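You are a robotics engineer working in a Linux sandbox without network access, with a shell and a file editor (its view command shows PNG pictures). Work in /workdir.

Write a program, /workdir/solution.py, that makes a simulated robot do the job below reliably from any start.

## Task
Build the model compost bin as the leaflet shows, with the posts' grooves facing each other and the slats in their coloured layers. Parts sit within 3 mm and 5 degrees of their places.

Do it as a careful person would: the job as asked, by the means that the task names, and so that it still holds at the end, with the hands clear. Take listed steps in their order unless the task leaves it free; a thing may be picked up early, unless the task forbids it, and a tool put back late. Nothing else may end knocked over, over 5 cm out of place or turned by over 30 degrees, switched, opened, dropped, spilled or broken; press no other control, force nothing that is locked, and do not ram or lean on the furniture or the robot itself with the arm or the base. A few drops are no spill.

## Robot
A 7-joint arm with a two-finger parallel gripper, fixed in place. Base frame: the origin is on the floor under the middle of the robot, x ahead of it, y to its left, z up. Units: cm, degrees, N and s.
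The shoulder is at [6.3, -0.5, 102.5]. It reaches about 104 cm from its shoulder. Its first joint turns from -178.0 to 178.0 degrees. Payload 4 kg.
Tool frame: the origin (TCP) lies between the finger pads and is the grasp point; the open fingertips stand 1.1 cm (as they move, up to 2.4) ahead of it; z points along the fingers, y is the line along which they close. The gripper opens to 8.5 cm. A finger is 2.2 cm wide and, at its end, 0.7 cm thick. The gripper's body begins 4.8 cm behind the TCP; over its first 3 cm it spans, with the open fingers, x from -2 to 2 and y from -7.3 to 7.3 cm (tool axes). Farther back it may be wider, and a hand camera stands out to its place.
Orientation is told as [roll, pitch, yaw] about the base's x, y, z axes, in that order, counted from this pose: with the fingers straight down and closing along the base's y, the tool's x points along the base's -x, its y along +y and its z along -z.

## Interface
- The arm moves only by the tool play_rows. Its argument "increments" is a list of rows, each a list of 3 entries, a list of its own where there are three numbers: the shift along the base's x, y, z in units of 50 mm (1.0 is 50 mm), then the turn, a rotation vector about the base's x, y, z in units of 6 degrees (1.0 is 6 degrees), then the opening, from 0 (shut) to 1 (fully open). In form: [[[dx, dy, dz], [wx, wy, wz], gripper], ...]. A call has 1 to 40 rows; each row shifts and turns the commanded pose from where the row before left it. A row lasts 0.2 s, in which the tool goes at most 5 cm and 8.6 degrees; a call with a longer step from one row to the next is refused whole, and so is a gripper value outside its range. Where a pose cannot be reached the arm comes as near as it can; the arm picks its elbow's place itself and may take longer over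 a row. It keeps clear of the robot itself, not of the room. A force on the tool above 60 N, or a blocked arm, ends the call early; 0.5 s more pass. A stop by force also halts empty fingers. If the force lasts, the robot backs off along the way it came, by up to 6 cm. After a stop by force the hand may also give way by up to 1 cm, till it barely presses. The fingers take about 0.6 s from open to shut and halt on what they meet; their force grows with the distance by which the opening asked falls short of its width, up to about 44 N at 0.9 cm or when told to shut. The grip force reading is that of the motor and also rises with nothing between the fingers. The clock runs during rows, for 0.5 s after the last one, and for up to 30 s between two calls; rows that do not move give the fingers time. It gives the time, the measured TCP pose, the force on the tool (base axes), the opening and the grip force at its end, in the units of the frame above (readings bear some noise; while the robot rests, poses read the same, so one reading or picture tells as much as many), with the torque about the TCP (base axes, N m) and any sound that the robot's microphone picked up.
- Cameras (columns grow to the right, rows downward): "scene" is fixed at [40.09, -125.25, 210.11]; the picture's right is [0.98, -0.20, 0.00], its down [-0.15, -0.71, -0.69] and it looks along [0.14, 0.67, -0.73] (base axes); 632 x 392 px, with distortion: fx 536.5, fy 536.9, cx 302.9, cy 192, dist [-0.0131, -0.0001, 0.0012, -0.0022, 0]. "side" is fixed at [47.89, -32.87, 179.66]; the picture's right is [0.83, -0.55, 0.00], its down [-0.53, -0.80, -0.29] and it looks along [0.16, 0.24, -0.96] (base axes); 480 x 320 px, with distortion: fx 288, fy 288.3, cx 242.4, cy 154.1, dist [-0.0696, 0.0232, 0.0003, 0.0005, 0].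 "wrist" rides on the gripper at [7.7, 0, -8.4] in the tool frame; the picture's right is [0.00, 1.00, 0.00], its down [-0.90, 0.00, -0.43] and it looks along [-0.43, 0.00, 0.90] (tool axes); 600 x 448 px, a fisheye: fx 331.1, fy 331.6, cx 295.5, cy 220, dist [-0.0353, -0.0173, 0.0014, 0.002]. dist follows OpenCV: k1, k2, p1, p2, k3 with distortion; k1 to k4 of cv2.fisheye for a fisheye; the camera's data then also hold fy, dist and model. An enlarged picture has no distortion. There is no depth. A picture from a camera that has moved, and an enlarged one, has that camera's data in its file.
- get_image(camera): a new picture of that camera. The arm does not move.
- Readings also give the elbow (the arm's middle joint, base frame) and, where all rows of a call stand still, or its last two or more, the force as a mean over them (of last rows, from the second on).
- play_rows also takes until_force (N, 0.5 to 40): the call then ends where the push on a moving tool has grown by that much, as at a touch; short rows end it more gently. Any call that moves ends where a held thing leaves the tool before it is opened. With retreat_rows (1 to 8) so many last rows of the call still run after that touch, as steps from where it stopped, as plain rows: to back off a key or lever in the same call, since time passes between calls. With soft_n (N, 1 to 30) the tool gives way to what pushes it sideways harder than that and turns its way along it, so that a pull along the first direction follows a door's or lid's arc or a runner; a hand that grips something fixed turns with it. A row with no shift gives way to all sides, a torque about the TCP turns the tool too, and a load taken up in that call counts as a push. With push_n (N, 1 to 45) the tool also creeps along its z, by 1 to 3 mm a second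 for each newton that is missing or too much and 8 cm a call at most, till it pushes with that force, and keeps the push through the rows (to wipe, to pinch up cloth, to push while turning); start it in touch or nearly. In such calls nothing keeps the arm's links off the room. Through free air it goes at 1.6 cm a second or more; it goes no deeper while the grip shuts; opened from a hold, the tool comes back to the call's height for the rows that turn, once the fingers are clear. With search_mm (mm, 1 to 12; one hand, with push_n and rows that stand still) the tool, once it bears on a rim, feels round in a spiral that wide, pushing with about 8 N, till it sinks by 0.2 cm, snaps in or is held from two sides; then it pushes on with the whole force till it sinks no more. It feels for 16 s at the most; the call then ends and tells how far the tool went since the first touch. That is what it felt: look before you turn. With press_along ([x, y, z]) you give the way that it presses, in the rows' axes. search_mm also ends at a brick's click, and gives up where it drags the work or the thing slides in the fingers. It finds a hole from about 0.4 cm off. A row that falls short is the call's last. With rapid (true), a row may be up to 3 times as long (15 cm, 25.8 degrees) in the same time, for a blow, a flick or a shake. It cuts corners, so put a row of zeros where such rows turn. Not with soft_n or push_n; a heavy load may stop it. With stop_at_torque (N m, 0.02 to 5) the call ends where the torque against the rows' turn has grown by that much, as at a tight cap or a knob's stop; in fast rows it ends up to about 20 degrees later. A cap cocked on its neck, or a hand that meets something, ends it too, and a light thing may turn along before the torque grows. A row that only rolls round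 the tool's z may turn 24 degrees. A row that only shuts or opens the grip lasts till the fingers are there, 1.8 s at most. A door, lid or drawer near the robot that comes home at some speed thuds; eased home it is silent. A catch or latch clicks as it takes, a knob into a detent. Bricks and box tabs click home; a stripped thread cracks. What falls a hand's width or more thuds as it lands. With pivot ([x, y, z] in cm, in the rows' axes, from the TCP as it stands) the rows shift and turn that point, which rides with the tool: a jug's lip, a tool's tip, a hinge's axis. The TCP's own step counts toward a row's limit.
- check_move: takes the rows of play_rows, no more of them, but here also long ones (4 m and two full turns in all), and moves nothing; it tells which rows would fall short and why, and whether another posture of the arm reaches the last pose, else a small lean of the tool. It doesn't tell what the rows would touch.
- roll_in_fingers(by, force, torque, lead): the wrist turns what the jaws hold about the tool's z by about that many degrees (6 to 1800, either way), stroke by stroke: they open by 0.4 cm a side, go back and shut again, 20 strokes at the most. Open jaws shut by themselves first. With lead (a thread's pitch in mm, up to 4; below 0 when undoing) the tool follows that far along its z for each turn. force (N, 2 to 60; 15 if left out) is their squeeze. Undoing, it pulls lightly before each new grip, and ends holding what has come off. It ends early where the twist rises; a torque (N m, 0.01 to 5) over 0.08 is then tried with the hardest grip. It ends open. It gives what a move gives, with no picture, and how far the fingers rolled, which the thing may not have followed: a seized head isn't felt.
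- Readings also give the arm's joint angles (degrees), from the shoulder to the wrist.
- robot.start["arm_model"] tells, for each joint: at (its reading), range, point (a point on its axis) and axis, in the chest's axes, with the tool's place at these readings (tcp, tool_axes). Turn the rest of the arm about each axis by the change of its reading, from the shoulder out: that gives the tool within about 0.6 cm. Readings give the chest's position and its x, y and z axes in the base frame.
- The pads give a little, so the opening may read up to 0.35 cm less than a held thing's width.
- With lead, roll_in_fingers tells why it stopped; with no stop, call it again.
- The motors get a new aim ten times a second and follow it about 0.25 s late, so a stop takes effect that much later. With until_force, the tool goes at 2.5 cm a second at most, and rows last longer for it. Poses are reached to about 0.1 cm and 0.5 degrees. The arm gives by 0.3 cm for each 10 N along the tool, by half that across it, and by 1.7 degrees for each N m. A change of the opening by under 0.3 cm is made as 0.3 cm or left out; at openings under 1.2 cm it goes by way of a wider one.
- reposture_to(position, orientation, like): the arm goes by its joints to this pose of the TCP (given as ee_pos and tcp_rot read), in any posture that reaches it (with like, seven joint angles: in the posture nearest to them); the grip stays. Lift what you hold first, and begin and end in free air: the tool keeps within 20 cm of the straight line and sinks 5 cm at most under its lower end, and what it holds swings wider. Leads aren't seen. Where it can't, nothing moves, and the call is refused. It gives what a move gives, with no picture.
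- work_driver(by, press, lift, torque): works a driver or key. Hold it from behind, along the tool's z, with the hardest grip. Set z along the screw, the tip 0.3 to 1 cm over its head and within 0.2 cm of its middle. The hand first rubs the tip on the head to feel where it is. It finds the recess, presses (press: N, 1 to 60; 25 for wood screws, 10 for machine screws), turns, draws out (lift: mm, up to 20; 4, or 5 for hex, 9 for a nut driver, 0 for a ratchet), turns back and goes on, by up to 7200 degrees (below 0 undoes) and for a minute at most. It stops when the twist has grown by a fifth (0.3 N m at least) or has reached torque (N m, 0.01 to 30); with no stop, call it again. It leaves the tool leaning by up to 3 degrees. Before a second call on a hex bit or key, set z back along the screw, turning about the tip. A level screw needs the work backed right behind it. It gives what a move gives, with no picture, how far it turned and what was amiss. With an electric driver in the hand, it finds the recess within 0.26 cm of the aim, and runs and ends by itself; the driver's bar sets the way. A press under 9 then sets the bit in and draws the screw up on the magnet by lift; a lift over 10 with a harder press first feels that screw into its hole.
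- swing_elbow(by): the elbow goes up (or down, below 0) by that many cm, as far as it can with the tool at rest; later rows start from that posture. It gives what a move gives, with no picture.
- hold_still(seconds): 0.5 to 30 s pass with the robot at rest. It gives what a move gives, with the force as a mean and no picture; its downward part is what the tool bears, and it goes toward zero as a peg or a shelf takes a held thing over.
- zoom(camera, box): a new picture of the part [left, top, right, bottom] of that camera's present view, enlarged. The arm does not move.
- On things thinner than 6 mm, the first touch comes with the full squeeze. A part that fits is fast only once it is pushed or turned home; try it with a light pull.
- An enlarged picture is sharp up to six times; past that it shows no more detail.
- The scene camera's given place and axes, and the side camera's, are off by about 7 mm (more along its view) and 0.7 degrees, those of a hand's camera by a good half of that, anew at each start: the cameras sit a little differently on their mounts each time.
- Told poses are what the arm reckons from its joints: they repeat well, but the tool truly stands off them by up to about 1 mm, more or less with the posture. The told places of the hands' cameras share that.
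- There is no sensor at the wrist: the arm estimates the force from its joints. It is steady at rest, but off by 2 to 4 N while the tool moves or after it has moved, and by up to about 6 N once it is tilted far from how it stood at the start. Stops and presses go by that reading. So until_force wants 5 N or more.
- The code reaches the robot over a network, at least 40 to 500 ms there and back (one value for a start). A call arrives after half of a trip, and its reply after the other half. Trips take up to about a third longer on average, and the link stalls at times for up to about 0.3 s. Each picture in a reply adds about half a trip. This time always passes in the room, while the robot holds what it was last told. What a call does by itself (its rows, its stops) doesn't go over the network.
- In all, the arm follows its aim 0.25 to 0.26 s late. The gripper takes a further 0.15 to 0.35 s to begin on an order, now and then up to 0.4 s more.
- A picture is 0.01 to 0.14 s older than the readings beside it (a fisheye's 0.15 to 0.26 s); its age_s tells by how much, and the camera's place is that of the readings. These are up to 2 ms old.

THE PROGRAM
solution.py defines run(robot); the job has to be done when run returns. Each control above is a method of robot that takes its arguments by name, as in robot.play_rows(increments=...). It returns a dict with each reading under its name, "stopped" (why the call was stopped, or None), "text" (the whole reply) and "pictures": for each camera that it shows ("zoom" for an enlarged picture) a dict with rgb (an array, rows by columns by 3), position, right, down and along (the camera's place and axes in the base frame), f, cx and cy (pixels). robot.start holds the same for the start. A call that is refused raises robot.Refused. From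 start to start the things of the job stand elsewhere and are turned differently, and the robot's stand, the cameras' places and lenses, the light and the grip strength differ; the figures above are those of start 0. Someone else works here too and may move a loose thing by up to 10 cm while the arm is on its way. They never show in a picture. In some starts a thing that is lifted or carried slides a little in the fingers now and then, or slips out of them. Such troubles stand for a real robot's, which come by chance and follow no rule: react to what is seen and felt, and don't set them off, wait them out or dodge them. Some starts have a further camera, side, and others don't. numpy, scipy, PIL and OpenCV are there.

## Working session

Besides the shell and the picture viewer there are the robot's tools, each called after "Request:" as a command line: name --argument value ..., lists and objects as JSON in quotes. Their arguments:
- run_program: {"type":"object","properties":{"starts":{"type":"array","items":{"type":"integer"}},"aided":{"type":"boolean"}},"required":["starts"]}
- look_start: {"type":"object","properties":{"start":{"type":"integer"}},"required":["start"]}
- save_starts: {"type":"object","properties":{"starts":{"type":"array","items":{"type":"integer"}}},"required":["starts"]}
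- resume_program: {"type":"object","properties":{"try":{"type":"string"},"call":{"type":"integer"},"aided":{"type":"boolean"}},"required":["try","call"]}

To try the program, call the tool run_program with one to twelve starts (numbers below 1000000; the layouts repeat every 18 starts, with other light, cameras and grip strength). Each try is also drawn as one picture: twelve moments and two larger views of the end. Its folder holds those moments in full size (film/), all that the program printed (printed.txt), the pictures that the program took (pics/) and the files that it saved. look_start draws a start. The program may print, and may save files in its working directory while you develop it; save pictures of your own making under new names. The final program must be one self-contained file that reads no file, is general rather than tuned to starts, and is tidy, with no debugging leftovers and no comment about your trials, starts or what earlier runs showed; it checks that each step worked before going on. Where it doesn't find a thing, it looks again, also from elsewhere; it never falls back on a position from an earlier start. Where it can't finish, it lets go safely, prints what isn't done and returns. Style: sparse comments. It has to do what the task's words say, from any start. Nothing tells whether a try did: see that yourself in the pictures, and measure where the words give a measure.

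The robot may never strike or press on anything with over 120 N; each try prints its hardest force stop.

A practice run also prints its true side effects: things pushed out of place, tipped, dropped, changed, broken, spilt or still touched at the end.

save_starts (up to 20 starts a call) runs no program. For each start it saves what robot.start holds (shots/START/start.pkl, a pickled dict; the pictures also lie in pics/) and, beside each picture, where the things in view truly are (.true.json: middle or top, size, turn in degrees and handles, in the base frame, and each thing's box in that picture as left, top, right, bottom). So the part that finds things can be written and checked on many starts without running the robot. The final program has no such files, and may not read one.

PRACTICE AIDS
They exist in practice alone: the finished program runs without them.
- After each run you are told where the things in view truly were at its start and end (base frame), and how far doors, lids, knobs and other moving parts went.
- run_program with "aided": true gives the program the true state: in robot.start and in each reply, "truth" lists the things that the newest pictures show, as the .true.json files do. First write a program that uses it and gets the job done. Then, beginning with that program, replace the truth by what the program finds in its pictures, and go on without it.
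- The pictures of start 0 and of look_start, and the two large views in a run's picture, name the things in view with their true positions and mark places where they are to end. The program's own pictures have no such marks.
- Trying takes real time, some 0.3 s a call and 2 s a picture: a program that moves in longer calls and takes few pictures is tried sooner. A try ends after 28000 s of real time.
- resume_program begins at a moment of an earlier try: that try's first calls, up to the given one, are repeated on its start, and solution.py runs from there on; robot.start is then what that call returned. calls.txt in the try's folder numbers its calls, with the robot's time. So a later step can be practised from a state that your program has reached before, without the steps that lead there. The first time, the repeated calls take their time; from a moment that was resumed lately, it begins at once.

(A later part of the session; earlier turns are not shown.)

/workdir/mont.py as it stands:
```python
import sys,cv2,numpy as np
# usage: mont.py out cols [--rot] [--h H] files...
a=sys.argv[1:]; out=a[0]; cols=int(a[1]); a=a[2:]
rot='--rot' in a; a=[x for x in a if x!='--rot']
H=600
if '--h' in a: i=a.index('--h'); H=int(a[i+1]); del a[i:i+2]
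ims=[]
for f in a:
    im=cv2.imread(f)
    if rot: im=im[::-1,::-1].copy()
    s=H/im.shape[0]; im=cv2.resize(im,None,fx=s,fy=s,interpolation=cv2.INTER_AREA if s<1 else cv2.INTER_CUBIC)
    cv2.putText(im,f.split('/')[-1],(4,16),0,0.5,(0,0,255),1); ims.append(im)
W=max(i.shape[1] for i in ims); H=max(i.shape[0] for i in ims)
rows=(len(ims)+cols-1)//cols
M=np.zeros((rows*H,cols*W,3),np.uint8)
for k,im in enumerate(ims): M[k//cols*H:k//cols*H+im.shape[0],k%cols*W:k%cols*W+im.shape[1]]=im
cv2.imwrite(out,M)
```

```bash
cd /workdir && cat src/b_vision.py src/c_detect.py
```

```text
# ---------------------------------------------------------------- pictures and model fitting

class View:
    """One picture with its camera; `mount` corrects the told place of the camera."""

    def __init__(self, picture, mount, hand=(), white=None):
        self.rgb = picture['rgb']
        self.image = self.rgb.astype(np.float32)
        u, _, vt = np.linalg.svd(np.stack([picture[k] for k in ('right', 'down', 'along')], 1))
        self.told = pose(picture['position'], u @ vt)
        self.focal = np.array([picture['f'], picture.get('fy', picture['f'])])
        self.centre = np.array([picture['cx'], picture['cy']])
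        self.fisheye = picture['dist'] if picture.get('model') == 'fisheye' else None
        self.size = np.array(self.rgb.shape[1::-1])
        self.hand, self.white, self.tensor = list(hand), white, (None, None)
        self.remount(mount)

    def remount(self, mount):
        T = nudged(self.told, mount)
        self.axes, self.eye, self.plans = T[:3, :3], T[:3, 3], {}
        return self

    def project(self, points):
        q = (points - self.eye) @ self.axes
        if self.fisheye is None:
            return q[..., :2] / np.maximum(q[..., 2:], 1e-3) * self.focal + self.centre
        h = np.hypot(q[..., 0], q[..., 1]) + 1e-9
        t = np.minimum(np.arctan2(h, q[..., 2]), 1.5)
        t = t * np.polyval([*self.fisheye[::-1], 1], t * t)
        return q[..., :2] * (t / h)[..., None] * self.focal + self.centre

    def covers(self, uv, rim=3):
        inside = ((uv > rim) & (uv < self.size - 1 - rim)).all(-1)
        return inside if self.fisheye is None else inside & (norm((uv - self.centre) / self.focal, axis=-1) < 0.97)

    def scale(self, points):
        return self.focal[0] / norm(points - self.eye, axis=-1)

    def sample(self, image, uv):
        flat = uv.reshape(-1, uv.shape[-2], 2).astype(np.float32)
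        out = cv2.remap(image, flat, None, cv2.INTER_LINEAR, borderMode=cv2.BORDER_REPLICATE)
        return out.reshape(uv.shape[:-1] + image.shape[2:])

    def gradients(self, blur):
        """Colour structure tensor, scaled so that a step of one level gives one."""
        blur = max(1.0, round(2 * blur) / 2)
        if blur != self.tensor[0]:
            smooth = cv2.GaussianBlur(self.image, (0, 0), blur)
            gx, gy = (cv2.Sobel(smooth, cv2.CV_32F, *d, scale=blur * 2.5 / 8) for d in ((1, 0), (0, 1)))
            self.tensor = blur, np.stack([(gx * gx).mean(2), (gx * gy).mean(2), (gy * gy).mean(2)], 2)
        return self.tensor[1]

    def visible(self, shape, T, others):
        lines = shape.edges(carry(inv(T), self.eye))
        world = carry(T, lines)
        uv = self.project(world)
        keep = self.covers(uv).all(1) & (norm(uv[:, 1] - uv[:, 0], axis=1) > 1.5)
        return lines[keep & ~Solids(self.hand + list(others)).hide(self.eye, world.reshape(-1, 3)).reshape(-1, 2).any(1)]

    def match(self, lines, reach):
        """For each segment the picture edge near it: point, normal, contrast and weight."""
        uv = self.project(lines)
        along, middle = uv[:, 1] - uv[:, 0], uv.mean(1)
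        normal = unit(along)[:, ::-1] * [1, -1]
        step = np.maximum(0.6, reach * self.scale(lines.mean(1)) / 8)
        ticks = np.arange(-14, 15)
        grid = (uv[:, 0, None, None] + along[:, None, None] * np.linspace(0.05, 0.95, 9)[:, None, None]
                + (normal * step[:, None])[:, None, None] * ticks[:, None])
        profile = self.sample(self.image, grid).mean(1)
        slope = norm(ndimage.gaussian_filter1d(profile, 1.5, axis=1, order=1), axis=2) * 2.2
        peak = (slope[:, 1:-1] >= slope[:, :-2]) & (slope[:, 1:-1] > slope[:, 2:])
        merit = peak * np.sqrt(slope[:, 1:-1]) * np.maximum(0, 1 - (ticks[1:-1] / 10) ** 2)
        i, k = np.arange(len(lines)), merit.argmax(1) + 1
        a, b, c = slope[i, k - 1], slope[i, k], slope[i, k + 1]
        offset = (ticks[k] + 0.5 * (a - c) / np.minimum(a - 2 * b + c, -1e-6)) * step
        contrast = np.where(merit.max(1) > 0, b, 0)
        apart = middle[:, None] - middle[None]
        crowded = ((np.abs(normal @ normal.T) > 0.95) & (np.abs((apart * normal[:, None]).sum(2)) < 4)
                   & (np.abs((apart * unit(along)[:, None]).sum(2)) < 0.45 * norm(along, axis=1)[:, None])
                   & (norm(lines.mean(1)[:, None] - lines.mean(1), axis=2) > 0.25)).any(1)
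        weight = np.clip((contrast - 2) / 6, 0, 1) * np.where(crowded, 0.2, 1.0)
        return middle + normal * np.where(contrast > 0, offset, 0)[:, None], normal, contrast, weight

    def misfit(self, lines, matches):
        """Distances (cm) of segments from the edges that they were matched to."""
        point, normal = matches[:2]
        return ((self.project(lines).mean(1) - point) * normal).sum(1) / self.scale(lines.mean(1))


def descend(residual, x, sigma, weight, noise, rounds=4):
    """Robust least squares with a prior of the given spread around zero; spread 0 fixes a value."""
    free = np.flatnonzero(sigma)
    x = np.array(x, float)
    for _ in range(rounds):
        r = residual(x)
        J = np.stack([(residual(x + 1e-3 * np.eye(len(x))[k]) - r) / 1e-3 for k in free], 1)
        w = weight / (1 + (r / noise) ** 2) / (2 * noise) ** 2
        x[free] -= np.linalg.solve(J.T @ (J * w[:, None]) + np.diag(sigma[free] ** -2.0),
                                   J.T @ (w * r) + x[free] * sigma[free] ** -2.0)
    return x


def fit(views, shape, T, sigma, others=(), reach=0.3, frame=None):
    """Pose of a shape by its edges, and the share of its edges that the pictures confirm.

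    `sigma` is the spread of the guess T along and about the axes of `frame`."""
    frame = pose(carry(T, shape.middle)) if frame is None else frame
    rest, x, sigma = inv(frame) @ T, np.zeros(6), np.array(sigma, float)
    finest = 2.5 / max(v.scale(frame[:3, 3]) for v in views)
    for window in [max(finest, reach / 2 ** k) for k in range(5)]:
        T = nudged(frame, x) @ rest
        seen = [(v, lines) for v in views for lines in [v.visible(shape, T, others)] if len(lines)]
        if sum(len(lines) for _, lines in seen) < 8:
            return T, 0.0
        matches = [v.match(carry(T, lines), window) for v, lines in seen]

        def residual(y):
            S = nudged(frame, y) @ rest
            return np.concatenate([v.misfit(carry(S, lines), m) for (v, lines), m in zip(seen, matches)])

        x = descend(residual, x, sigma, np.concatenate([m[3] for m in matches]), window / 4)
    contrast = np.concatenate([m[2] for m in matches])
    close = np.abs(residual(x)) < np.concatenate([0.025 + 0.6 / v.scale(carry(T, l.mean(1))) for v, l in seen])
    return nudged(frame, x) @ rest, float(np.mean(close & (contrast > 3.5)))


def scan(views, shape, guesses, span, step, others=(), keep=3, plane=np.eye(3)[:2]):
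    """The best few poses among the guesses, each shifted over a grid in a plane, judged by edges."""
    ticks = np.arange(-round(span / step), round(span / step) + 1) * step
    shifts = np.array(list(itertools.product(ticks, ticks))) @ plane
    found = []
    for T in guesses:
        total, count = np.zeros(len(shifts)), 10
        for v in views:
            lines = carry(T, v.visible(shape, T, others))
            if not len(lines):
                continue
            lines = lines[::1 + len(lines) // 90]
            uv, middle = v.project(lines), lines.mean(1)
            ny, nx = (unit(uv[:, 1] - uv[:, 0]) * [-1, 1]).T
            tensor = v.sample(v.gradients(0.6 * step * v.scale(middle[0])), v.project(middle + shifts[:, None]))
            across = (tensor * np.stack([nx * nx, 2 * nx * ny, ny * ny], 1)).sum(2)
            energy = tensor[..., 0] + tensor[..., 2]
            total += ((2 * across - energy) / (energy + 60) * (energy / (energy + 1000) + 1) / 2).sum(1)
            count += len(lines)
        found.append((total.max() / count, shifted(T, shifts[total.argmax()])))
    return [T for _, T in sorted(found, key=lambda f: -f[0])[:keep]]


def fit_held(views, shape, T, sigma, pads):
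    """Pose of a held part: as it was taken, unless a slide along the pads fits clearly better."""
    firm = fit(views, shape, T, sigma * [0.3, 1, 0.2, 1, 0.1, 1], (), 0.15, pads)
    if firm[1] > 0.95:
        return firm
    guesses = [pads @ turned(ry(a)) @ inv(pads) @ T for a in np.arange(-18, 18.1, 1.5)]
    guesses = [T] + [S for span in (0.5, 1.4) for S in scan(views, shape, guesses, span, span / 16, (), 3, pads[:3, [0, 2]].T)]

    def merit(found):
        return found[1] - 0.01 * norm(np.r_[difference(np.eye(4), inv(pads) @ found[0] @ inv(T) @ pads)] / sigma * [1, 0, 1, 0, 1, 0]) ** 2

    slid = max((fit(views, shape, S, sigma, (), 0.15, pads) for S in guesses), key=merit)
    log('     tight %.2f loose %.2f' % (firm[1], slid[1]), np.r_[difference(np.eye(4), inv(pads) @ slid[0] @ inv(T) @ pads)])  #DBG
    return slid if merit(slid) > firm[1] + 0.05 else firm


def calibrate(views, base, mount, others=()):
    """Error of the camera's mount and pose of the base, from pictures of the base."""
    shape = SHAPES['base']
    flat = [2, 2, 1, 0.2, 0.2, 5]
    seen = []
    for v in views:
        guesses = [raised(base, h) @ turned(rz(a)) for a in range(-4, 5, 2) for h in (-2, -1, 0, 1, 2)]
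        guesses = scan([v.remount(mount)], shape, guesses, 2.0, 0.15, others)
        T, share = max((fit([v], shape, S, [1, 1, 2, 2, 2, 3], others) for S in guesses), key=lambda f: f[1])
        if share > 0.6:
            lines = v.visible(shape, T, others)
            seen.append((v, lines, v.match(carry(T, lines), 0.1)))
    if len(seen) < 4:
        return None

    def residual(x):
        T = nudged(base, x[6:])
        return np.concatenate([v.remount(x[:6]).misfit(carry(T, lines), m) for v, lines, m in seen])

    x = np.r_[mount, np.zeros(6)]
    for noise in (1.0, 0.3, 0.1, 0.04):
        x = descend(residual, x, np.array([1.0] * 6 + flat), np.concatenate([m[3] for *_, m in seen]), noise)
    return x[:6], nudged(base, x[6:]), float(np.median(np.abs(residual(x))))


# ---------------------------------------------------------------- finding things by colour

CELL = 0.2
GROUND = np.stack(np.meshgrid(np.arange(24, 96, CELL), np.arange(-80, 64, CELL), [0.0], indexing='ij'), -1)[:, :, 0]
# Ranges, with their softness, of redness, blueness and brightness.
MATERIALS = {
    'base': ((-0.06, 0.14, 0.06), (-0.14, 0.18, 0.08), (0.26, 0.62, 0.08)),
    'wood': ((0.12, 0.26, 0.05), (-0.55, -0.16, 0.08), (0.5, 2, 0.1)),
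    'post': ((0.25, 0.58, 0.04), (-1.5, -0.25, 0.1), (0.16, 2, 0.1)),
    'lid': ((-3, -0.27, 0.1), (-0.62, 0.1, 0.1), (-1, 2, 0.1)),
    'brown': ((0.27, 0.78, 0.08), (-4, 1, 0.1), (-1, 0.38, 0.08)),
    'green': ((-0.78, -0.08, 0.1), (-4, -0.55, 0.1), (-1, 2, 0.1)),
    'yellow': ((0.17, 0.37, 0.06), (-4, -0.75, 0.15), (0.2, 2, 0.08)),
}
ALIKE = {'post': ('post', 'yellow', 'brown'), 'yellow': ('yellow', 'post'), 'brown': ('brown', 'post', 'tube'),
         'tube': ('tube', 'brown'), 'green': ('green',), 'lid': ('lid', 'green')}


def band(x, low, high, soft):
    return np.clip((x - low) / soft + 0.5, 0, 1) * np.clip((high - x) / soft + 0.5, 0, 1)


def table_white(views):
    samples = []
    for v in views:
        uv = v.project(GROUND[60:300:4, 50:620:4] + TABLE * UP)
        samples.append(v.sample(v.image, uv)[v.covers(uv)])
    table = np.concatenate(samples)
    level = table.min(1)
    return np.median(table[(level >= np.percentile(level, 70)) & (level <= np.percentile(level, 92))], 0)


def tint(view, material):
    """How well each pixel matches a material, judged against the white of the table."""
    grain = float(np.clip(view.focal[0] / 500, 1, 2.5))
    r, g, b = cv2.split((cv2.GaussianBlur(view.image, (0, 0), 0.7 * grain) + 2) / (view.white + 2))
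    red, blue = np.log(r / g) + 0.1 * g, np.log(b / g)
    if material == 'tube':
        return band(r - g, -0.04, 0.05, 0.02) * band(g - b, -1, 0.11, 0.03) * band(g, -1, 0.29, 0.06)
    reds, blues, greens = MATERIALS[material]
    return band(red, *reds) * band(blue, *blues) * band(g, *greens)


def strange_edges(view, outlines):
    """How dense round each pixel the sharp edges are that the known outlines do not account for."""
    def slope(blur):
        smooth = cv2.GaussianBlur(np.log(view.image + 100), (0, 0), blur)
        return np.hypot(cv2.Sobel(smooth, -1, 1, 0), cv2.Sobel(smooth, -1, 0, 1)).mean(2)

    cm, grain = view.focal[0] / (view.eye[2] - TABLE), view.focal[0] / 500
    unknown, uv = np.ones(view.size[::-1], np.float32), view.project(outlines)
    cv2.polylines(unknown, uv[view.covers(uv, -200).all(1)].astype(np.int32), False, 0, int(0.6 * cm))
    fine = slope(grain)
    sharp = np.clip((fine - 1.3 * slope(3 * grain) - 2 * np.median(fine)) / 0.04 - 0.25, 0, 1) * unknown
    return cv2.GaussianBlur(sharp, (0, 0), 0.4 * cm)


def colour_share(views, material, shape, T, others):
    """The share of a shape's visible surface that has the material's colour."""
    matching, total = 0.0, 0.5
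    for v in views:
        points, area = shape.facets(T, v.eye)
        uv = v.project(points)
        area = area * (v.covers(uv) & ~Solids(v.hand + list(others)).hide(v.eye, points))
        matching, total = matching + area @ v.sample(tint(v, material), uv), total + area.sum()
    return matching / total


def unobstructed(view, z, solids):
    """The coarse cells of a plane in whose direction the picture shows none of the solids."""
    points = GROUND[1::3, 1::3] + z * UP
    free = view.covers(view.project(points), 8)
    free[free] = ~Solids(solids).hide(view.eye, view.eye + 1.5 * (points[free] - view.eye))
    return cv2.erode(free.astype(np.float32), np.ones((3, 3)))


def plan_view(views, cue, heights, known=()):
    """Map over the table of where the pictures agree at the given heights on a material, or on another cue."""
    total = weight = 1e-4
    for v in views:
        match = np.sqrt(cue(v) if callable(cue) else tint(v, cue))
        for z in heights:
            if z not in v.plans:
                points = GROUND[1::3, 1::3] + z * UP
                sharpness = np.minimum(v.scale(points) / 6, 2.0) ** 3
                v.plans[z] = v.project(points).astype(np.float32), (unobstructed(v, z, v.hand) * sharpness).astype(np.float32)
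            uv, w = v.plans[z]
            uv, w = (cv2.resize(a, GROUND.shape[1::-1]) for a in (uv, w * unobstructed(v, z, known) if known else w))
            total, weight = total + w * v.sample(match, uv), weight + w
    return ((total / (weight + 0.05)) ** 2).astype(np.float32)


def peaks(plan, half, yaws, count, least=0.2, contrast=0.8):
    """Places and turns at which a rectangle of the given half size stands out in a map."""
    n = int((np.hypot(*half) + 1) / CELL) + 2
    offsets = np.stack(np.meshgrid(*[np.arange(-n, n + 1) * CELL] * 2, indexing='ij'), -1)
    score, turn = np.full(plan.shape, -1.0), np.zeros(plan.shape)
    for yaw in yaws:
        out = (np.abs(offsets @ rz(yaw)[:2, :2]) - half).max(-1)
        inside, around = band(out, -99, 0, CELL), band(out, 0, 1, CELL)
        match = cv2.filter2D(plan, -1, inside / inside.sum() - contrast * around / around.sum())
        score, turn = np.maximum(score, match), np.where(match > score, yaw, turn)
    found = []
    while len(found) < count and score.max() > least:
        at = np.unravel_index(score.argmax(), score.shape)
        T = pose(GROUND[at], rz(turn[at]))
        found.append((T, float(score[at])))
        score[(np.abs(carry(inv(T), GROUND)[..., :2]) < 2 * np.array(half) + 0.6).all(-1)] = -1
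    return found


def covered(view, solids):
    """The pixels of an enlarged picture that show one of the solids."""
    uv = np.stack(np.meshgrid(*[np.arange(2.5, n, 6) for n in view.size]), -1)
    rays = np.dstack([(uv - view.centre) / view.focal, np.ones(uv.shape[:2])]) @ view.axes.T
    hit = np.isfinite(Solids(solids).hit(view.eye, rays.reshape(-1, 3))).reshape(uv.shape[:2])
    return cv2.resize(hit.astype(np.float32), view.rgb.shape[1::-1])


def evidence(view, material, alike, screens):
    """For each pixel, how much it speaks for or against a thing of the material that is not yet known."""
    vote = tint(view, material) - 0.45
    vote = np.where(covered(view, view.hand + screens) > 0.2, np.maximum(vote, 0), vote) * (covered(view, view.hand + alike) < 0.2)
    vote[[0, -1]] = vote[:, [0, -1]] = 0
    return cv2.GaussianBlur(vote, (0, 0), 2.0)


def lump(views, votes, centre, world):
    """Middle and axes (shortest first) of the largest piece of free space near a centre that all pictures vote for."""
    ticks = np.arange(-11, 11.1, 0.4)
    grid = np.stack(np.meshgrid(ticks, ticks, np.arange(0.2, 20, 0.4), indexing='ij'), -1) + [*centre[:2], TABLE]
    opinions = np.array([v.sample(vote, v.project(grid)) for v, vote in zip(views, votes)])
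    full = (np.maximum(opinions, 0) + 2 * np.minimum(opinions, 0)).sum(0) > 0.7
    full[full] = world.distances(grid[full]).min(0) > 0
    pieces, count = ndimage.label(full, np.ones((3, 3, 3)))
    points = grid[pieces == np.bincount(pieces.ravel())[1:].argmax() + 1] if count else []
    if len(points) < 20:
        return None
    return points.mean(0), np.linalg.eigh(np.cov(points.T))[1].T


def cover_best(views, votes, shape, T, floor):
    """The pose near T in which the shape's outlines hold the most votes, and their sum."""
    frame = pose(carry(T, shape.middle))
    rest = inv(frame) @ T

    def loss(x):
        S, total = nudged(frame, x) @ rest, 0.0
        for v, vote in zip(views, votes):
            points, area = shape.facets(S, v.eye)
            total -= (area * np.clip((points[:, 2] - floor) / 0.3 + 0.5, 0, 1)) @ v.sample(vote, v.project(points))
        return total

    best = optimize.minimize(loss, np.zeros(6), method='Nelder-Mead', options=dict(
        initial_simplex=np.r_[np.zeros((1, 6)), np.diag([0.8, 0.8, -0.8, 12, 12, 12])], xatol=0.1, fatol=0.02, maxfev=450))
    return nudged(frame, best.x) @ rest, -best.fun
```

```bash
cd /workdir && python mont.py view/a.jpg 4 runs/017_start3/f135.jpg runs/017_start3/f140.jpg runs/017_start3/f142.jpg runs/017_start3/f132.jpg; sed -n 908,928p runs/017_start3/log.txt | cut -c1-150; grep -n "does not go in" -B60 runs/017_start3/log.txt | cut -c1-170 | grep -v "colour "
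```

```text
   carry 23 heights 3.4 8.0 20.8
   elbow [-71.7  72.8 -77.6  72.7  -2.7  76.2  92.3]
        colour tube 0.26 edges 0.72
        colour tube 0.26 edges 0.64
  [140] refit tube share 0.34 shot 175 [56.7  -9.64 74.67] -11.4 moved [ 0.06  0.02 -0.08 -0.11  0.04 -0.26]
        colour tube 0.26 edges 0.69
        colour tube 0.25 edges 0.67
        colour tube 0.25 edges 0.67
        colour tube 0.25 edges 0.64
        colour tube 0.25 edges 0.64
  [141] refit tube share 0.33 shot 175 [56.74 -9.67 74.71] -11.2 moved [ 0.1  -0.02 -0.04 -0.1   0.07 -0.05]
        colour tube 0.25 edges 0.56
        colour tube 0.25 edges 0.56
  [142] refit tube share 0.25 shot 176 [56.74 -9.59 74.75] -11.1 moved [ 0.1   0.06 -0.    0.03  0.03  0.01]
        colour tube 0.25 edges 0.56
        colour tube 0.25 edges 0.56
        colour tube 0.25 edges 0.56
        colour tube 0.25 edges 0.58
        colour tube 0.25 edges 0.61
  [143] refit tube share 0.28 shot 176 [56.77 -9.6  74.72] -20.1 moved [ 0.13  0.05 -0.03 -0.01  0.01 -9.  ]
TROUBLE the tube is not where it was t 1731.2 call 821 [ 56.23 -10.77 113.01]
750-   settled 2 0.036
751-   !! t 1371.2 stopped in row 5: the force on the tool changed by as much as was asked; the commanded pose now lies on the row's line, as far along as the tool got []
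752-    h 0.55 [0. 0. 0. 0. 0. 0.] [1.4 1.8 0. ] [-0.24, 0.33, 0.23]
753-  lowered to 1.41 (0, 0)
754-  [107] refit slot share 1.00 shot 137 [48.71 10.96 75.4 ] 89.8 moved [ 0.01  0.   -0.01 -0.    0.15  0.02]
755-     tight 0.70 loose 0.74 [ 0.01  0.01  0.13  0.16 -0.29  0.3 ]
756-     truth - prior [-0.58 -0.01  1.21] truth - found [-0.6  -0.02  1.17] {'size': [12.7, 0.6, 3.2], 'yaw': 7.0, 'tilt': 89, 'foot_top_z': [79.7, 92.5]}
757-  [108] grip yellow slat share 0.70 shot 138 [48.69 12.56 86.69] -172.9 moved [0.03 0.02 0.03 0.05 0.12 0.34]
758-   settled 3 0.029
759-   !! t 1385.0 stopped in row 6: the force on the tool changed by as much as was asked; the commanded pose now lies on the row's line, as far along as the tool got []
760-    h 0.55 [0. 0. 0. 0. 0. 0.] [0.  0.5 1.4] [-0.03, 0.06, 0.13]
761-  lowered to 1.38 (0, 0)
762-  [109] refit slot share 1.00 shot 139 [48.68 10.97 75.39] 89.8 moved [-0.03  0.01 -0.   -0.    0.15 -0.01]
763-     tight 0.63 loose 0.63 [-0.12 -0.02  0.    0.14  2.06 -0.14]
764-     truth - prior [-0.56 -0.07  1.16] truth - found [-0.52 -0.06  1.15] {'size': [12.7, 0.6, 3.2], 'yaw': 10.0, 'tilt': 89, 'foot_top_z': [79.7, 92.5]}
765-  [110] grip yellow slat share 0.63 shot 140 [48.71 12.53 86.73] -73.7 moved [-0.04 -0.02  0.01  0.41  0.04 -0.01]
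766-   settled 0 0.034
767-   !! t 1393.3 stopped in row 6: the force on the tool changed by as much as was asked; the commanded pose now lies on the row's line, as far along as the tool got []
768-    h 0.55 [0. 0. 0. 0. 0. 0.] [1.3 3.2 0.3] [-0.38, 0.43, 0.27]
769-  lowered to 1.39 (1, 0)
770-  [111] refit slot share 1.00 shot 141 [48.69 10.95 75.4 ] 89.8 moved [ 0.   -0.02  0.01  0.    0.15  0.07]
771-     tight 0.70 loose 0.70 [ 0.16  0.01  0.01 -0.74 -2.81 -0.5 ]
772-     truth - prior [-0.5   0.    1.16] truth - found [-0.5  -0.04  1.1 ] {'size': [12.7, 0.6, 3.2], 'yaw': 2.0, 'tilt': 90, 'foot_top_z': [82.8, 95.5]}
773-  [112] grip yellow slat share 0.70 shot 142 [48.65 12.55 89.69] -84.0 moved [ 0.    0.04  0.06 -0.32  0.12 -0.6 ]
774-   settled 0 0.029
775-   !! t 1402.1 stopped in row 6: the force on the tool changed by as much as was asked; the commanded pose now lies on the row's line, as far along as the tool got []
776-    h 0.55 [0. 0. 0. 0. 0. 0.] [ 0.4  2.  -0.6] [-0.13, 0.23, 0.25]
777-  lowered to 1.34 (-1, 0)
778-  [113] refit slot share 1.00 shot 143 [48.69 10.98 75.4 ] 89.8 moved [ 0.    0.03  0.    0.    0.15 -0.08]
779-     tight 0.63 loose 0.70 [ 0.01 -0.02  0.03 -0.22 -0.45  0.2 ]
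780-     truth - prior [-0.55 -0.01  1.08] truth - found [-0.57  0.02  1.06] {'size': [12.7, 0.6, 3.2], 'yaw': 3.0, 'tilt': 90, 'foot_top_z': [82.8, 95.5]}
781-  [114] grip yellow slat share 0.70 shot 144 [48.69 12.61 89.71] 17.2 moved [ 0.01 -0.02  0.03 -0.22 -0.45  0.2 ]
782-   settled 0 0.033
783-   !! t 1411.1 stopped in row 6: the force on the tool changed by as much as was asked; the commanded pose now lies on the row's line, as far along as the tool got []
784-    h 0.55 [0. 0. 0. 0. 0. 0.] [0.3 1.9 0.6] [-0.25, 0.13, 0.17]
785-  lowered to 1.33 (0, 0.7)
786-  [115] refit slot share 1.00 shot 145 [48.7  10.96 75.39] 89.8 moved [ 0.01 -0.02 -0.01 -0.    0.13  0.02]
787-     tight 0.74 loose 0.74 [ 0.01 -0.01 -0.12  0.07  0.35  0.35]
788-     truth - prior [-0.55 -0.01  1.11] truth - found [-0.55  0.02  1.16] {'size': [12.7, 0.6, 3.2], 'yaw': 9.0, 'tilt': 89, 'foot_top_z': [79.8, 92.5]}
789-  [116] grip yellow slat share 0.74 shot 146 [48.74 12.6  86.71] -33.3 moved [ 0.   -0.02 -0.04  0.24 -0.09  0.45]
790-   settled 0 0.033
791-   !! t 1419.7 stopped in row 6: the force on the tool changed by as much as was asked; the commanded pose now lies on the row's line, as far along as the tool got []
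792-    h 0.55 [0. 0. 0. 0. 0. 0.] [1.3 2.  0.4] [-0.28, 0.18, 0.26]
793-  lowered to 1.37 (0, -0.7)
794-  [117] refit slot share 1.00 shot 147 [48.69 10.96 75.37] 89.8 moved [-0.01 -0.   -0.01  0.    0.13 -0.  ]
795-     tight 0.67 loose 0.70 [ 0.17 -0.01 -0.03 -0.09 -2.79  0.11]
796-     truth - prior [-0.55  0.02  1.13] truth - found [-0.54 -0.01  1.07] {'size': [12.7, 0.6, 3.2], 'yaw': 6.0, 'tilt': 90, 'foot_top_z': [79.8, 92.5]}
797-  [118] grip yellow slat share 0.67 shot 148 [48.67 12.59 86.66] -105.5 moved [-0.    0.02  0.06  0.29  0.09 -0.01]
798-   settled 1 0.050
799-   !! t 1429.8 stopped in row 5: the force on the tool changed by as much as was asked; the commanded pose now lies on the row's line, as far along as the tool got []
800-    h 0.55 [0. 0. 0. 0. 0. 0.] [1.4 1.9 0.5] [-0.31, 0.32, 0.28]
801-  lowered to 1.33 (2, 0)
802-  [119] refit slot share 1.00 shot 149 [48.71 10.96 75.37] 89.8 moved [ 0.02 -0.   -0.    0.    0.14 -0.03]
803-     tight 0.63 loose 0.74 [-0.08 -0.02 -0.14  0.46  2.52  0.15]
804-     truth - prior [-0.6  -0.04  1.05] truth - found [-0.47 -0.03  1.13] {'size': [12.7, 0.6, 3.2], 'yaw': 5.0, 'tilt': 90, 'foot_top_z': [79.8, 92.6]}
805-  [120] grip yellow slat share 0.74 shot 150 [48.66 12.57 86.85] -171.7 moved [-0.08 -0.02 -0.14  0.46  2.52  0.15]
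806-   settled 0 0.019
807-   !! t 1438.1 stopped in row 5: the force on the tool changed by as much as was asked; the commanded pose now lies on the row's line, as far along as the tool got []
808-    h 0.55 [0. 0. 0. 0. 0. 0.] [ 1.4  1.3 -1.1] [-0.19, 0.45, 0.26]
809-  lowered to 1.43 (-2, 0)
810:TROUBLE the yellow slat does not go in t 1439.8 call 685 [50.11 10.99 82.75]
```

View /workdir/view/a.jpg

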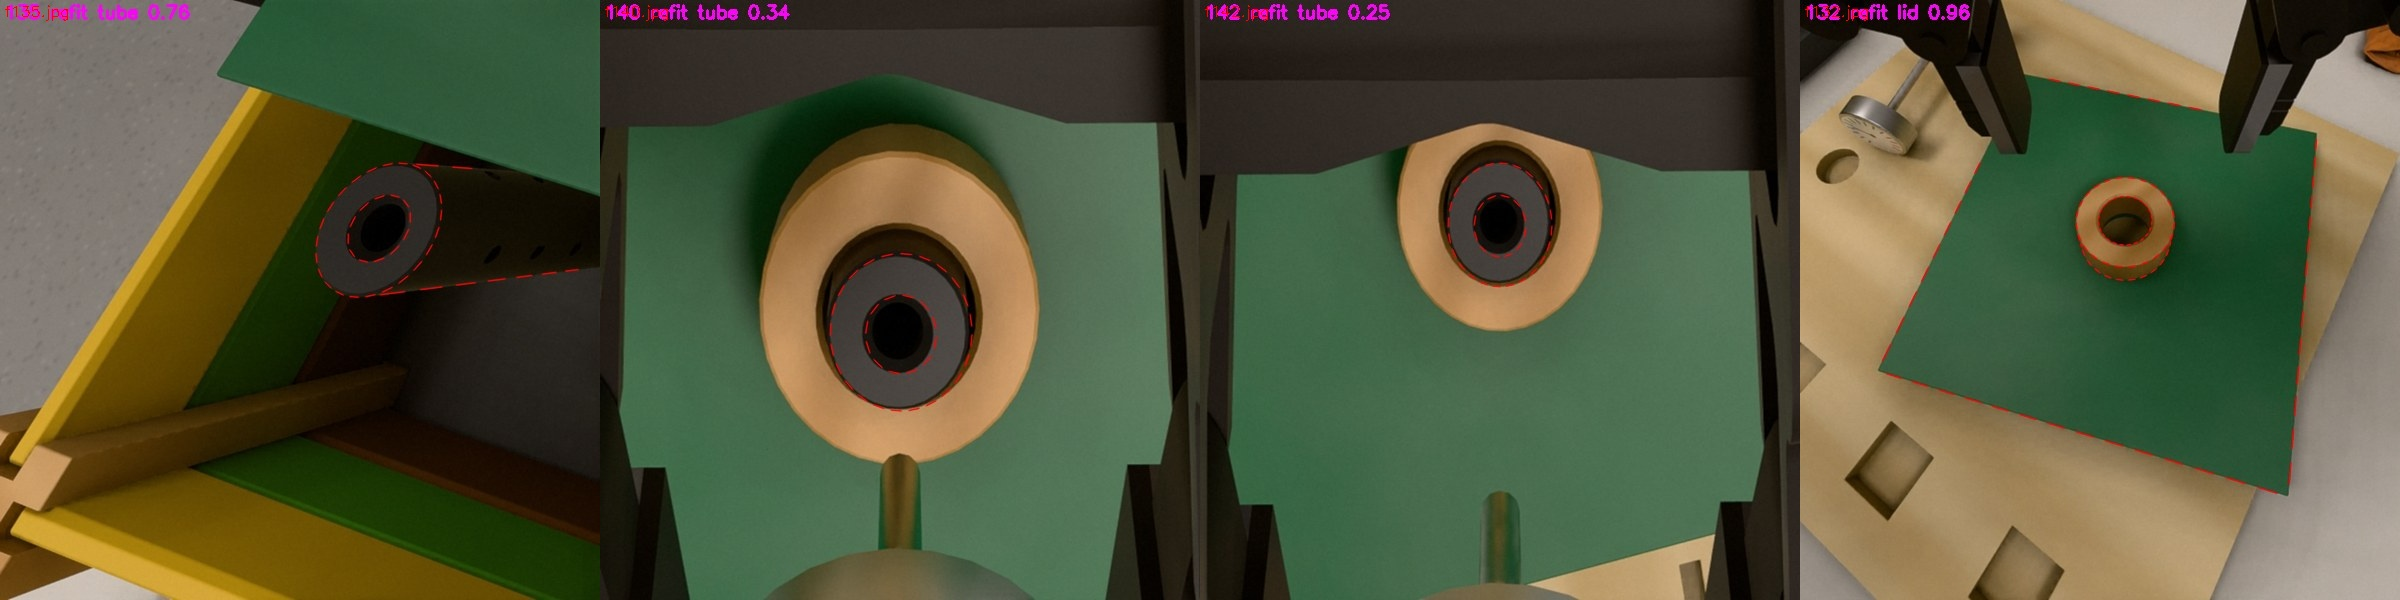

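```bash
cd /workdir && sed -n 735,752p runs/017_start3/log.txt | cut -c1-200; grep -n "^== rest z90" -A22 runs/017_start4/log.txt | cut -c1-200 | grep -v "colour "; python mont.py view/a.jpg 4 runs/017_start3/f103.jpg runs/017_start3/f104.jpg runs/017_start3/f106.jpg runs/017_start3/f108.jpg
```

```text
        colour yellow slat 0.99 edges 0.68
        colour yellow slat 0.99 edges 0.68
  [103] refit yellow slat share 0.68 shot 134 [70.4   9.32 75.6 ] 89.7 moved [-0.01  0.01  0.03  0.    0.01  0.08]
        colour yellow slat 0.99 edges 0.68
        colour yellow slat 0.99 edges 0.68
        colour yellow slat 0.99 edges 0.61
        colour yellow slat 0.98 edges 0.54
        colour yellow slat 0.93 edges 0.29
  [104] refit yellow slat share 0.68 shot 134 [70.4   9.32 75.6 ] 89.7 moved [-0.01  0.01  0.03  0.    0.01  0.07]
  closed 3.21 42.8 [-0.1  0.7 -2.5] [ 0.1   0.02 -0.18  0.1  -0.03 -0.1 ]
   carry 17 heights 3.2 3.6 9.4
  [105] refit slot share 1.00 shot 135 [48.7  10.96 75.41] 89.8 moved [ 0.2  -0.05  0.    0.    0.16 -0.19]
     tight 0.45 loose 0.78 [ 0.51 -0.01 -1.05 -0.55 -3.88 -0.06]
     truth - prior [-0.07 -0.01  0.07] truth - found [-0.6   0.    1.23] {'size': [12.7, 0.6, 3.2], 'yaw': 33.0, 'tilt': 90, 'foot_top_z': [83.4, 96.1]}
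  [106] grip yellow slat share 0.78 shot 136 [49.75 12.59 90.25] 4.5 moved [ 0.51 -0.01 -1.05 -0.55 -3.88 -0.06]
   settled 2 0.036
   !! t 1371.2 stopped in row 5: the force on the tool changed by as much as was asked; the commanded pose now lies on the row's line, as far along as the tool got []
    h 0.55 [0. 0. 0. 0. 0. 0.] [1.4 1.8 0. ] [-0.24, 0.33, 0.23]
823:== rest z90 [43.48  4.42] yellow slat [53.76  7.57 75.55] z89 cost 26.3 leans 40 -50 w 3.2 [-2.5   2.34  1.6 ] t 1585.0 real 1845 call 768
824-   elbow [-18.2  64.  -53.8  50.1  18.6 112.  131.7]
827-  [114] refit yellow slat share 0.77 shot 167 [54.35  9.05 75.56] -24.0 moved [-0.05  0.02  0.04 -0.02  0.02 -0.23]
828-  closed 3.19 28.5 [2.3 1.5 2.9] [-0.02 -0.01 -0.24  0.05 -0.22  0.19]
829-   carry 12 heights 3.2 3.5 12.4
830-   elbow [ 17.2  59.9  28.4  60.5 -18.6 114.8   9.9]
831-   off [-0.06  0.04 -0.15] [0.13 0.   0.02] [ 14.2  58.9  20.8  60.4 -14.9 113.6   5.9]
832-  [115] refit slot share 0.97 shot 168 [43.67  5.95 75.42] 89.8 moved [ 0.19 -0.07  0.01 -0.    0.19 -0.27]
833-     tight 0.47 loose 1.00 [ 0.36  0.   -0.87  0.38 -2.15 -0.48]
834-     truth - prior [-0.13  0.05  0.03] truth - found [-0.54  0.01  1.01] {'size': [12.7, 0.6, 3.2], 'yaw': -68.0, 'tilt': 91, 'foot_top_z': [86.5, 99.3]}
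835-  [116] grip yellow slat share 1.00 shot 169 [44.52  4.31 93.12] -19.0 moved [ 0.36  0.   -0.87  0.38 -2.15 -0.48]
836-   settled 2 0.027
837-    h 0.55 [ 0.04 -0.06  0.5  -0.04  0.75 -0.17] [ 0.3  1.6 12.5] [-0.21, 0.17, 0.35]
838-  lowered to 1.05 (0, 0)
839-  [117] refit slot share 0.97 shot 170 [43.67  5.95 75.43] 89.7 moved [ 0.   -0.    0.01  0.    0.18 -0.01]
840-     truth - prior [-0.55  0.01  1.03] truth - found [-0.57  0.03  1.06] {'size': [12.7, 0.6, 3.2], 'yaw': -178.0, 'tilt': 90, 'foot_top_z': [86.2, 98.9]}
841-  [118] grip yellow slat share 1.00 shot 171 [43.65  4.32 92.89] 47.3 moved [ 0.02 -0.02 -0.04  0.08  0.05  0.14]
842-   settled 0 0.045
843-    h 0.55 [ 0.02 -0.03  0.58 -0.1   0.7  -0.32] [-0.8  1.2 11.5] [-0.24, 0.38, 0.3]
844-  lowered to 1.05 (0, 0)
845-  [119] refit slot share 0.97 shot 172 [43.68  5.96 75.45] 89.7 moved [0.01 0.01 0.02 0.   0.18 0.  ]
--
895:== rest z90 [43.52 20.07] yellow slat [42.13  4.7  75.54] z90 cost 22.3 leans -41 50 w 3.2 [ 2.5  -1.79  1.6 ] t 1740.8 real 2114 call 859
898-  [132] refit yellow slat share 0.58 shot 190 [42.37  6.25 75.6 ] 179.4 moved [ 0.22 -0.05  0.06 -0.02  0.19  0.03]
904-  [133] refit yellow slat share 0.58 shot 190 [42.37  6.25 75.6 ] 179.4 moved [ 0.22 -0.05  0.06 -0.02  0.18  0.03]
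907-  [134] refit yellow slat share 0.61 shot 191 [42.61  6.22 75.62] 179.5 moved [ 0.24 -0.02  0.02  0.01 -0.08  0.13]
913-  [135] refit yellow slat share 0.63 shot 191 [42.61  6.23 75.62] 179.5 moved [ 0.24 -0.02  0.02  0.01 -0.07  0.07]
914-  closed 3.25 28.9 [1.8 1.4 0.3] [ 0.01 -0.07 -0.24 -0.01 -0.32  0.12]
915-   carry 23 heights 3.2 3.4 5.0
916-   elbow [ 15.6  77.  -32.   39.7   3.9 110.3 143.1]
917-  [136] refit slot share 1.00 shot 192 [43.48 21.74 75.44] 89.8 moved [-0.04  0.07  0.03 -0.05  0.02 -0.19]
```

View /workdir/view/a.jpg

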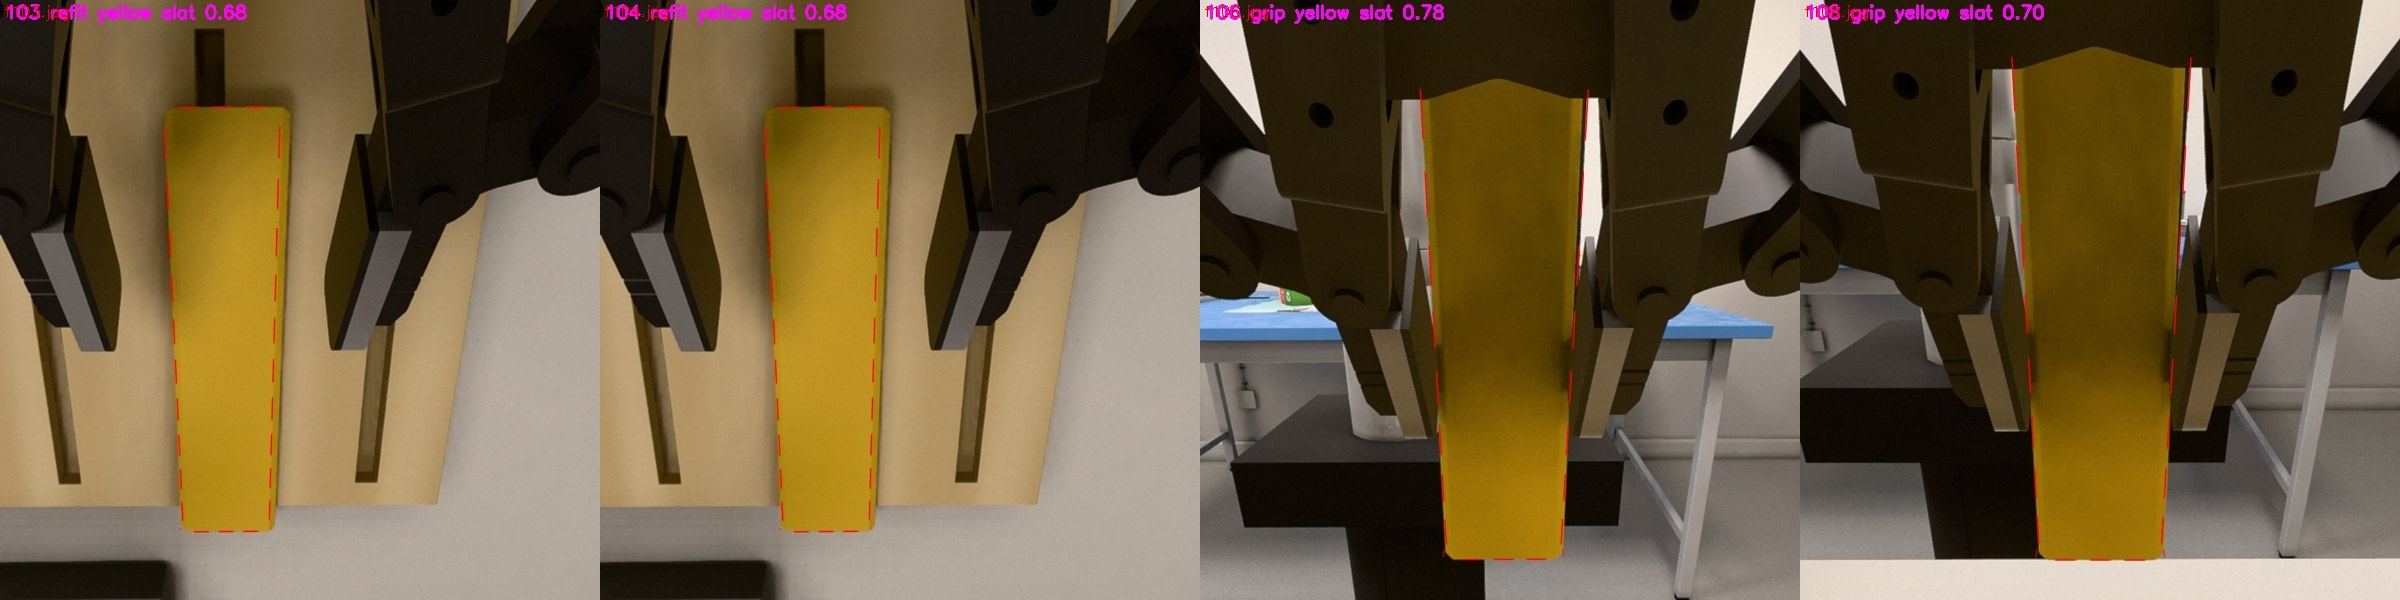

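```bash
cd /workdir && cat t_gr3.py; cat t4.py | head -60; cat build.py; cat ed.py
```

```text
from off import *
import sys
sol.log=lambda *a:None
recs=pickle.load(open('grips.pkl','rb'))
shape=SHAPES['slat']
def seen_hand(w):
    h=hand_solids(w); return h[:12]+h[13:]
def evaluate(est,verbose=False,hand=seen_hand):
    out=[]
    for g in recs:
        if g['run']=='015_start5' and 6<=g['n']<=12 or (g['run'],g['n']) in (('016_start0',14),('016_start0',15),('016_start0',16)): continue
        v=View(g['shot'],g['mount'],placed(g['tool'],hand(g['width'])),g['white']); T=g['T']
        t=g['truth'][0]; c=np.array(t['centre'])
        S,share=est([v],shape,T,g['sigma'],g['pads'])
        s=np.sign(carry(inv(T),v.eye)[0])
        e=T[:3,:3].T@(c-carry(S,shape.middle)); e0=T[:3,:3].T@(c-carry(T,shape.middle))
        tilt=np.degrees(np.arcsin(S[2,0]))*s
        out.append((e[0]*s,e[2],abs(tilt)-t['tilt'],share))
        if verbose and (abs(e[0])>0.16 or abs(e[2])>0.2 or abs(abs(tilt)-t['tilt'])>1.5 or abs(e0[2])>0.2): print(g['run'],g['n'],'prior',e0[[0,2]]*[s,1],'err',e[[0,2]]*[s,1],'tilt %.1f true %d'%(tilt,t['tilt']),'share %.2f'%share)
    out=np.array(out); print('mean',out.mean(0),'sd',out.std(0),'max',np.abs(out).max(0),'min share',out[:,3].min())
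if __name__=='__main__':
    evaluate(lambda v,s,T,*a:(T,1))
    evaluate(fit_held,False,hand_solids)
    evaluate(fit_held,True)
# offline coverage of fallen parts
from t3 import *
run,kind,n=sys.argv[1],sys.argv[2],int(sys.argv[3])
d=load(run); rng=np.random.default_rng(int(sys.argv[4]) if len(sys.argv)>4 else 0)
lines=[]
sol.log=lambda *a: None if 'adopted' in a[0] else lines.append(' '.join(str(x) for x in a))
for k in range(n):
    j=bare(d)
    stage={'post':0,'tube':1,'slat':2+rng.integers(3)}[kind]
    finish(j,stage)
    name=label(STAGES[stage][0])
    for key in STAGES[stage][:rng.integers(len(STAGES[stage]))]:
        p=[p for p in j.loose if p.name==name][0]; j.loose.remove(p); p.T=j.site(key).goal(); j.built[key]=p
    part=[p for p in j.loose if p.name==name][0]
    home=part.middle
    while True:
        s=rng.random(); xy=home*(1-s)+j.base.T[:3,3]*s+rng.normal(0,6,3)
        T=shifted(resting(part.shape,rz(rng.uniform(0,360))@LYING[kind]),[xy[0],xy[1],j.floor(xy)])
        if j.world(part).gap(carry(T,part.shape.skin))>-0.02: break
    part.T=T; lines.clear(); t=time.time()
    r=simulate(j,10,until=part)
    print('#',k,'stage',stage,'built',len(j.built),(part.middle*0+xy-j.base.T[:3,3])[:2],'heading %.0f'%bearing(T[:3,0 if kind=='slat' else 2]),'steps',r,'OK' if part not in j.loose else 'FAIL','%.0fs'%(time.time()-t))
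    for l in lines: print('     ',l[:l.index(' t 0')])
import glob,sys,re
dev='--final' not in sys.argv
txt=''.join(open(f).read() for f in sorted(glob.glob('/workdir/src/[a-y]_*.py')))
if dev:
    import os
    txt+=''.join(open(f).read() for f in sorted(glob.glob('/workdir/src/z_*.py')))
    open('/workdir/sol.py','w').write(txt)
    if '--drops' in sys.argv:
        txt=txt.replace('DROPS = {}','DROPS = dict(%s)'%sys.argv[sys.argv.index('--drops')+1])
    if '--resume' in sys.argv:
        import pickle,base64
        run,call=sys.argv[sys.argv.index('--resume')+1:][:2]
        st=pickle.load(open(f'/workdir/runs/{run}/dbg.pkl','rb'))['states']
        k=max(c for c in st if c<=int(call)); print('state of call',k,'built',len(st[k]['built']))
        txt=txt.replace('RESUME = None','RESUME = %r'%base64.b64encode(pickle.dumps((st[k],'--stale' in sys.argv))))
else:
    txt=''.join(l for l in txt.splitlines(True) if '#DBG' not in l)
    txt=txt.replace('        reason = job.build()\n        job.finish()','    reason = job.build()\n    job.finish()')
if '--lib' not in sys.argv: open('/workdir/solution.py','w').write(txt)
print(len(txt.splitlines()),'lines')
def sub(f,a,b):
    f='/workdir/src/'+f; s=open(f).read(); assert s.count(a)==1,(f,s.count(a),a); open(f,'w').write(s.replace(a,b))
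def cut(f,a,b,new):
    """replace from the start of a up to (not including) b"""
    f='/workdir/src/'+f; s=open(f).read(); assert s.count(a)==1,(f,s.count(a),a); i=s.index(a); k=s.index(b,i+1) if b else len(s); open(f,'w').write(s[:i]+new+s[k:])
```

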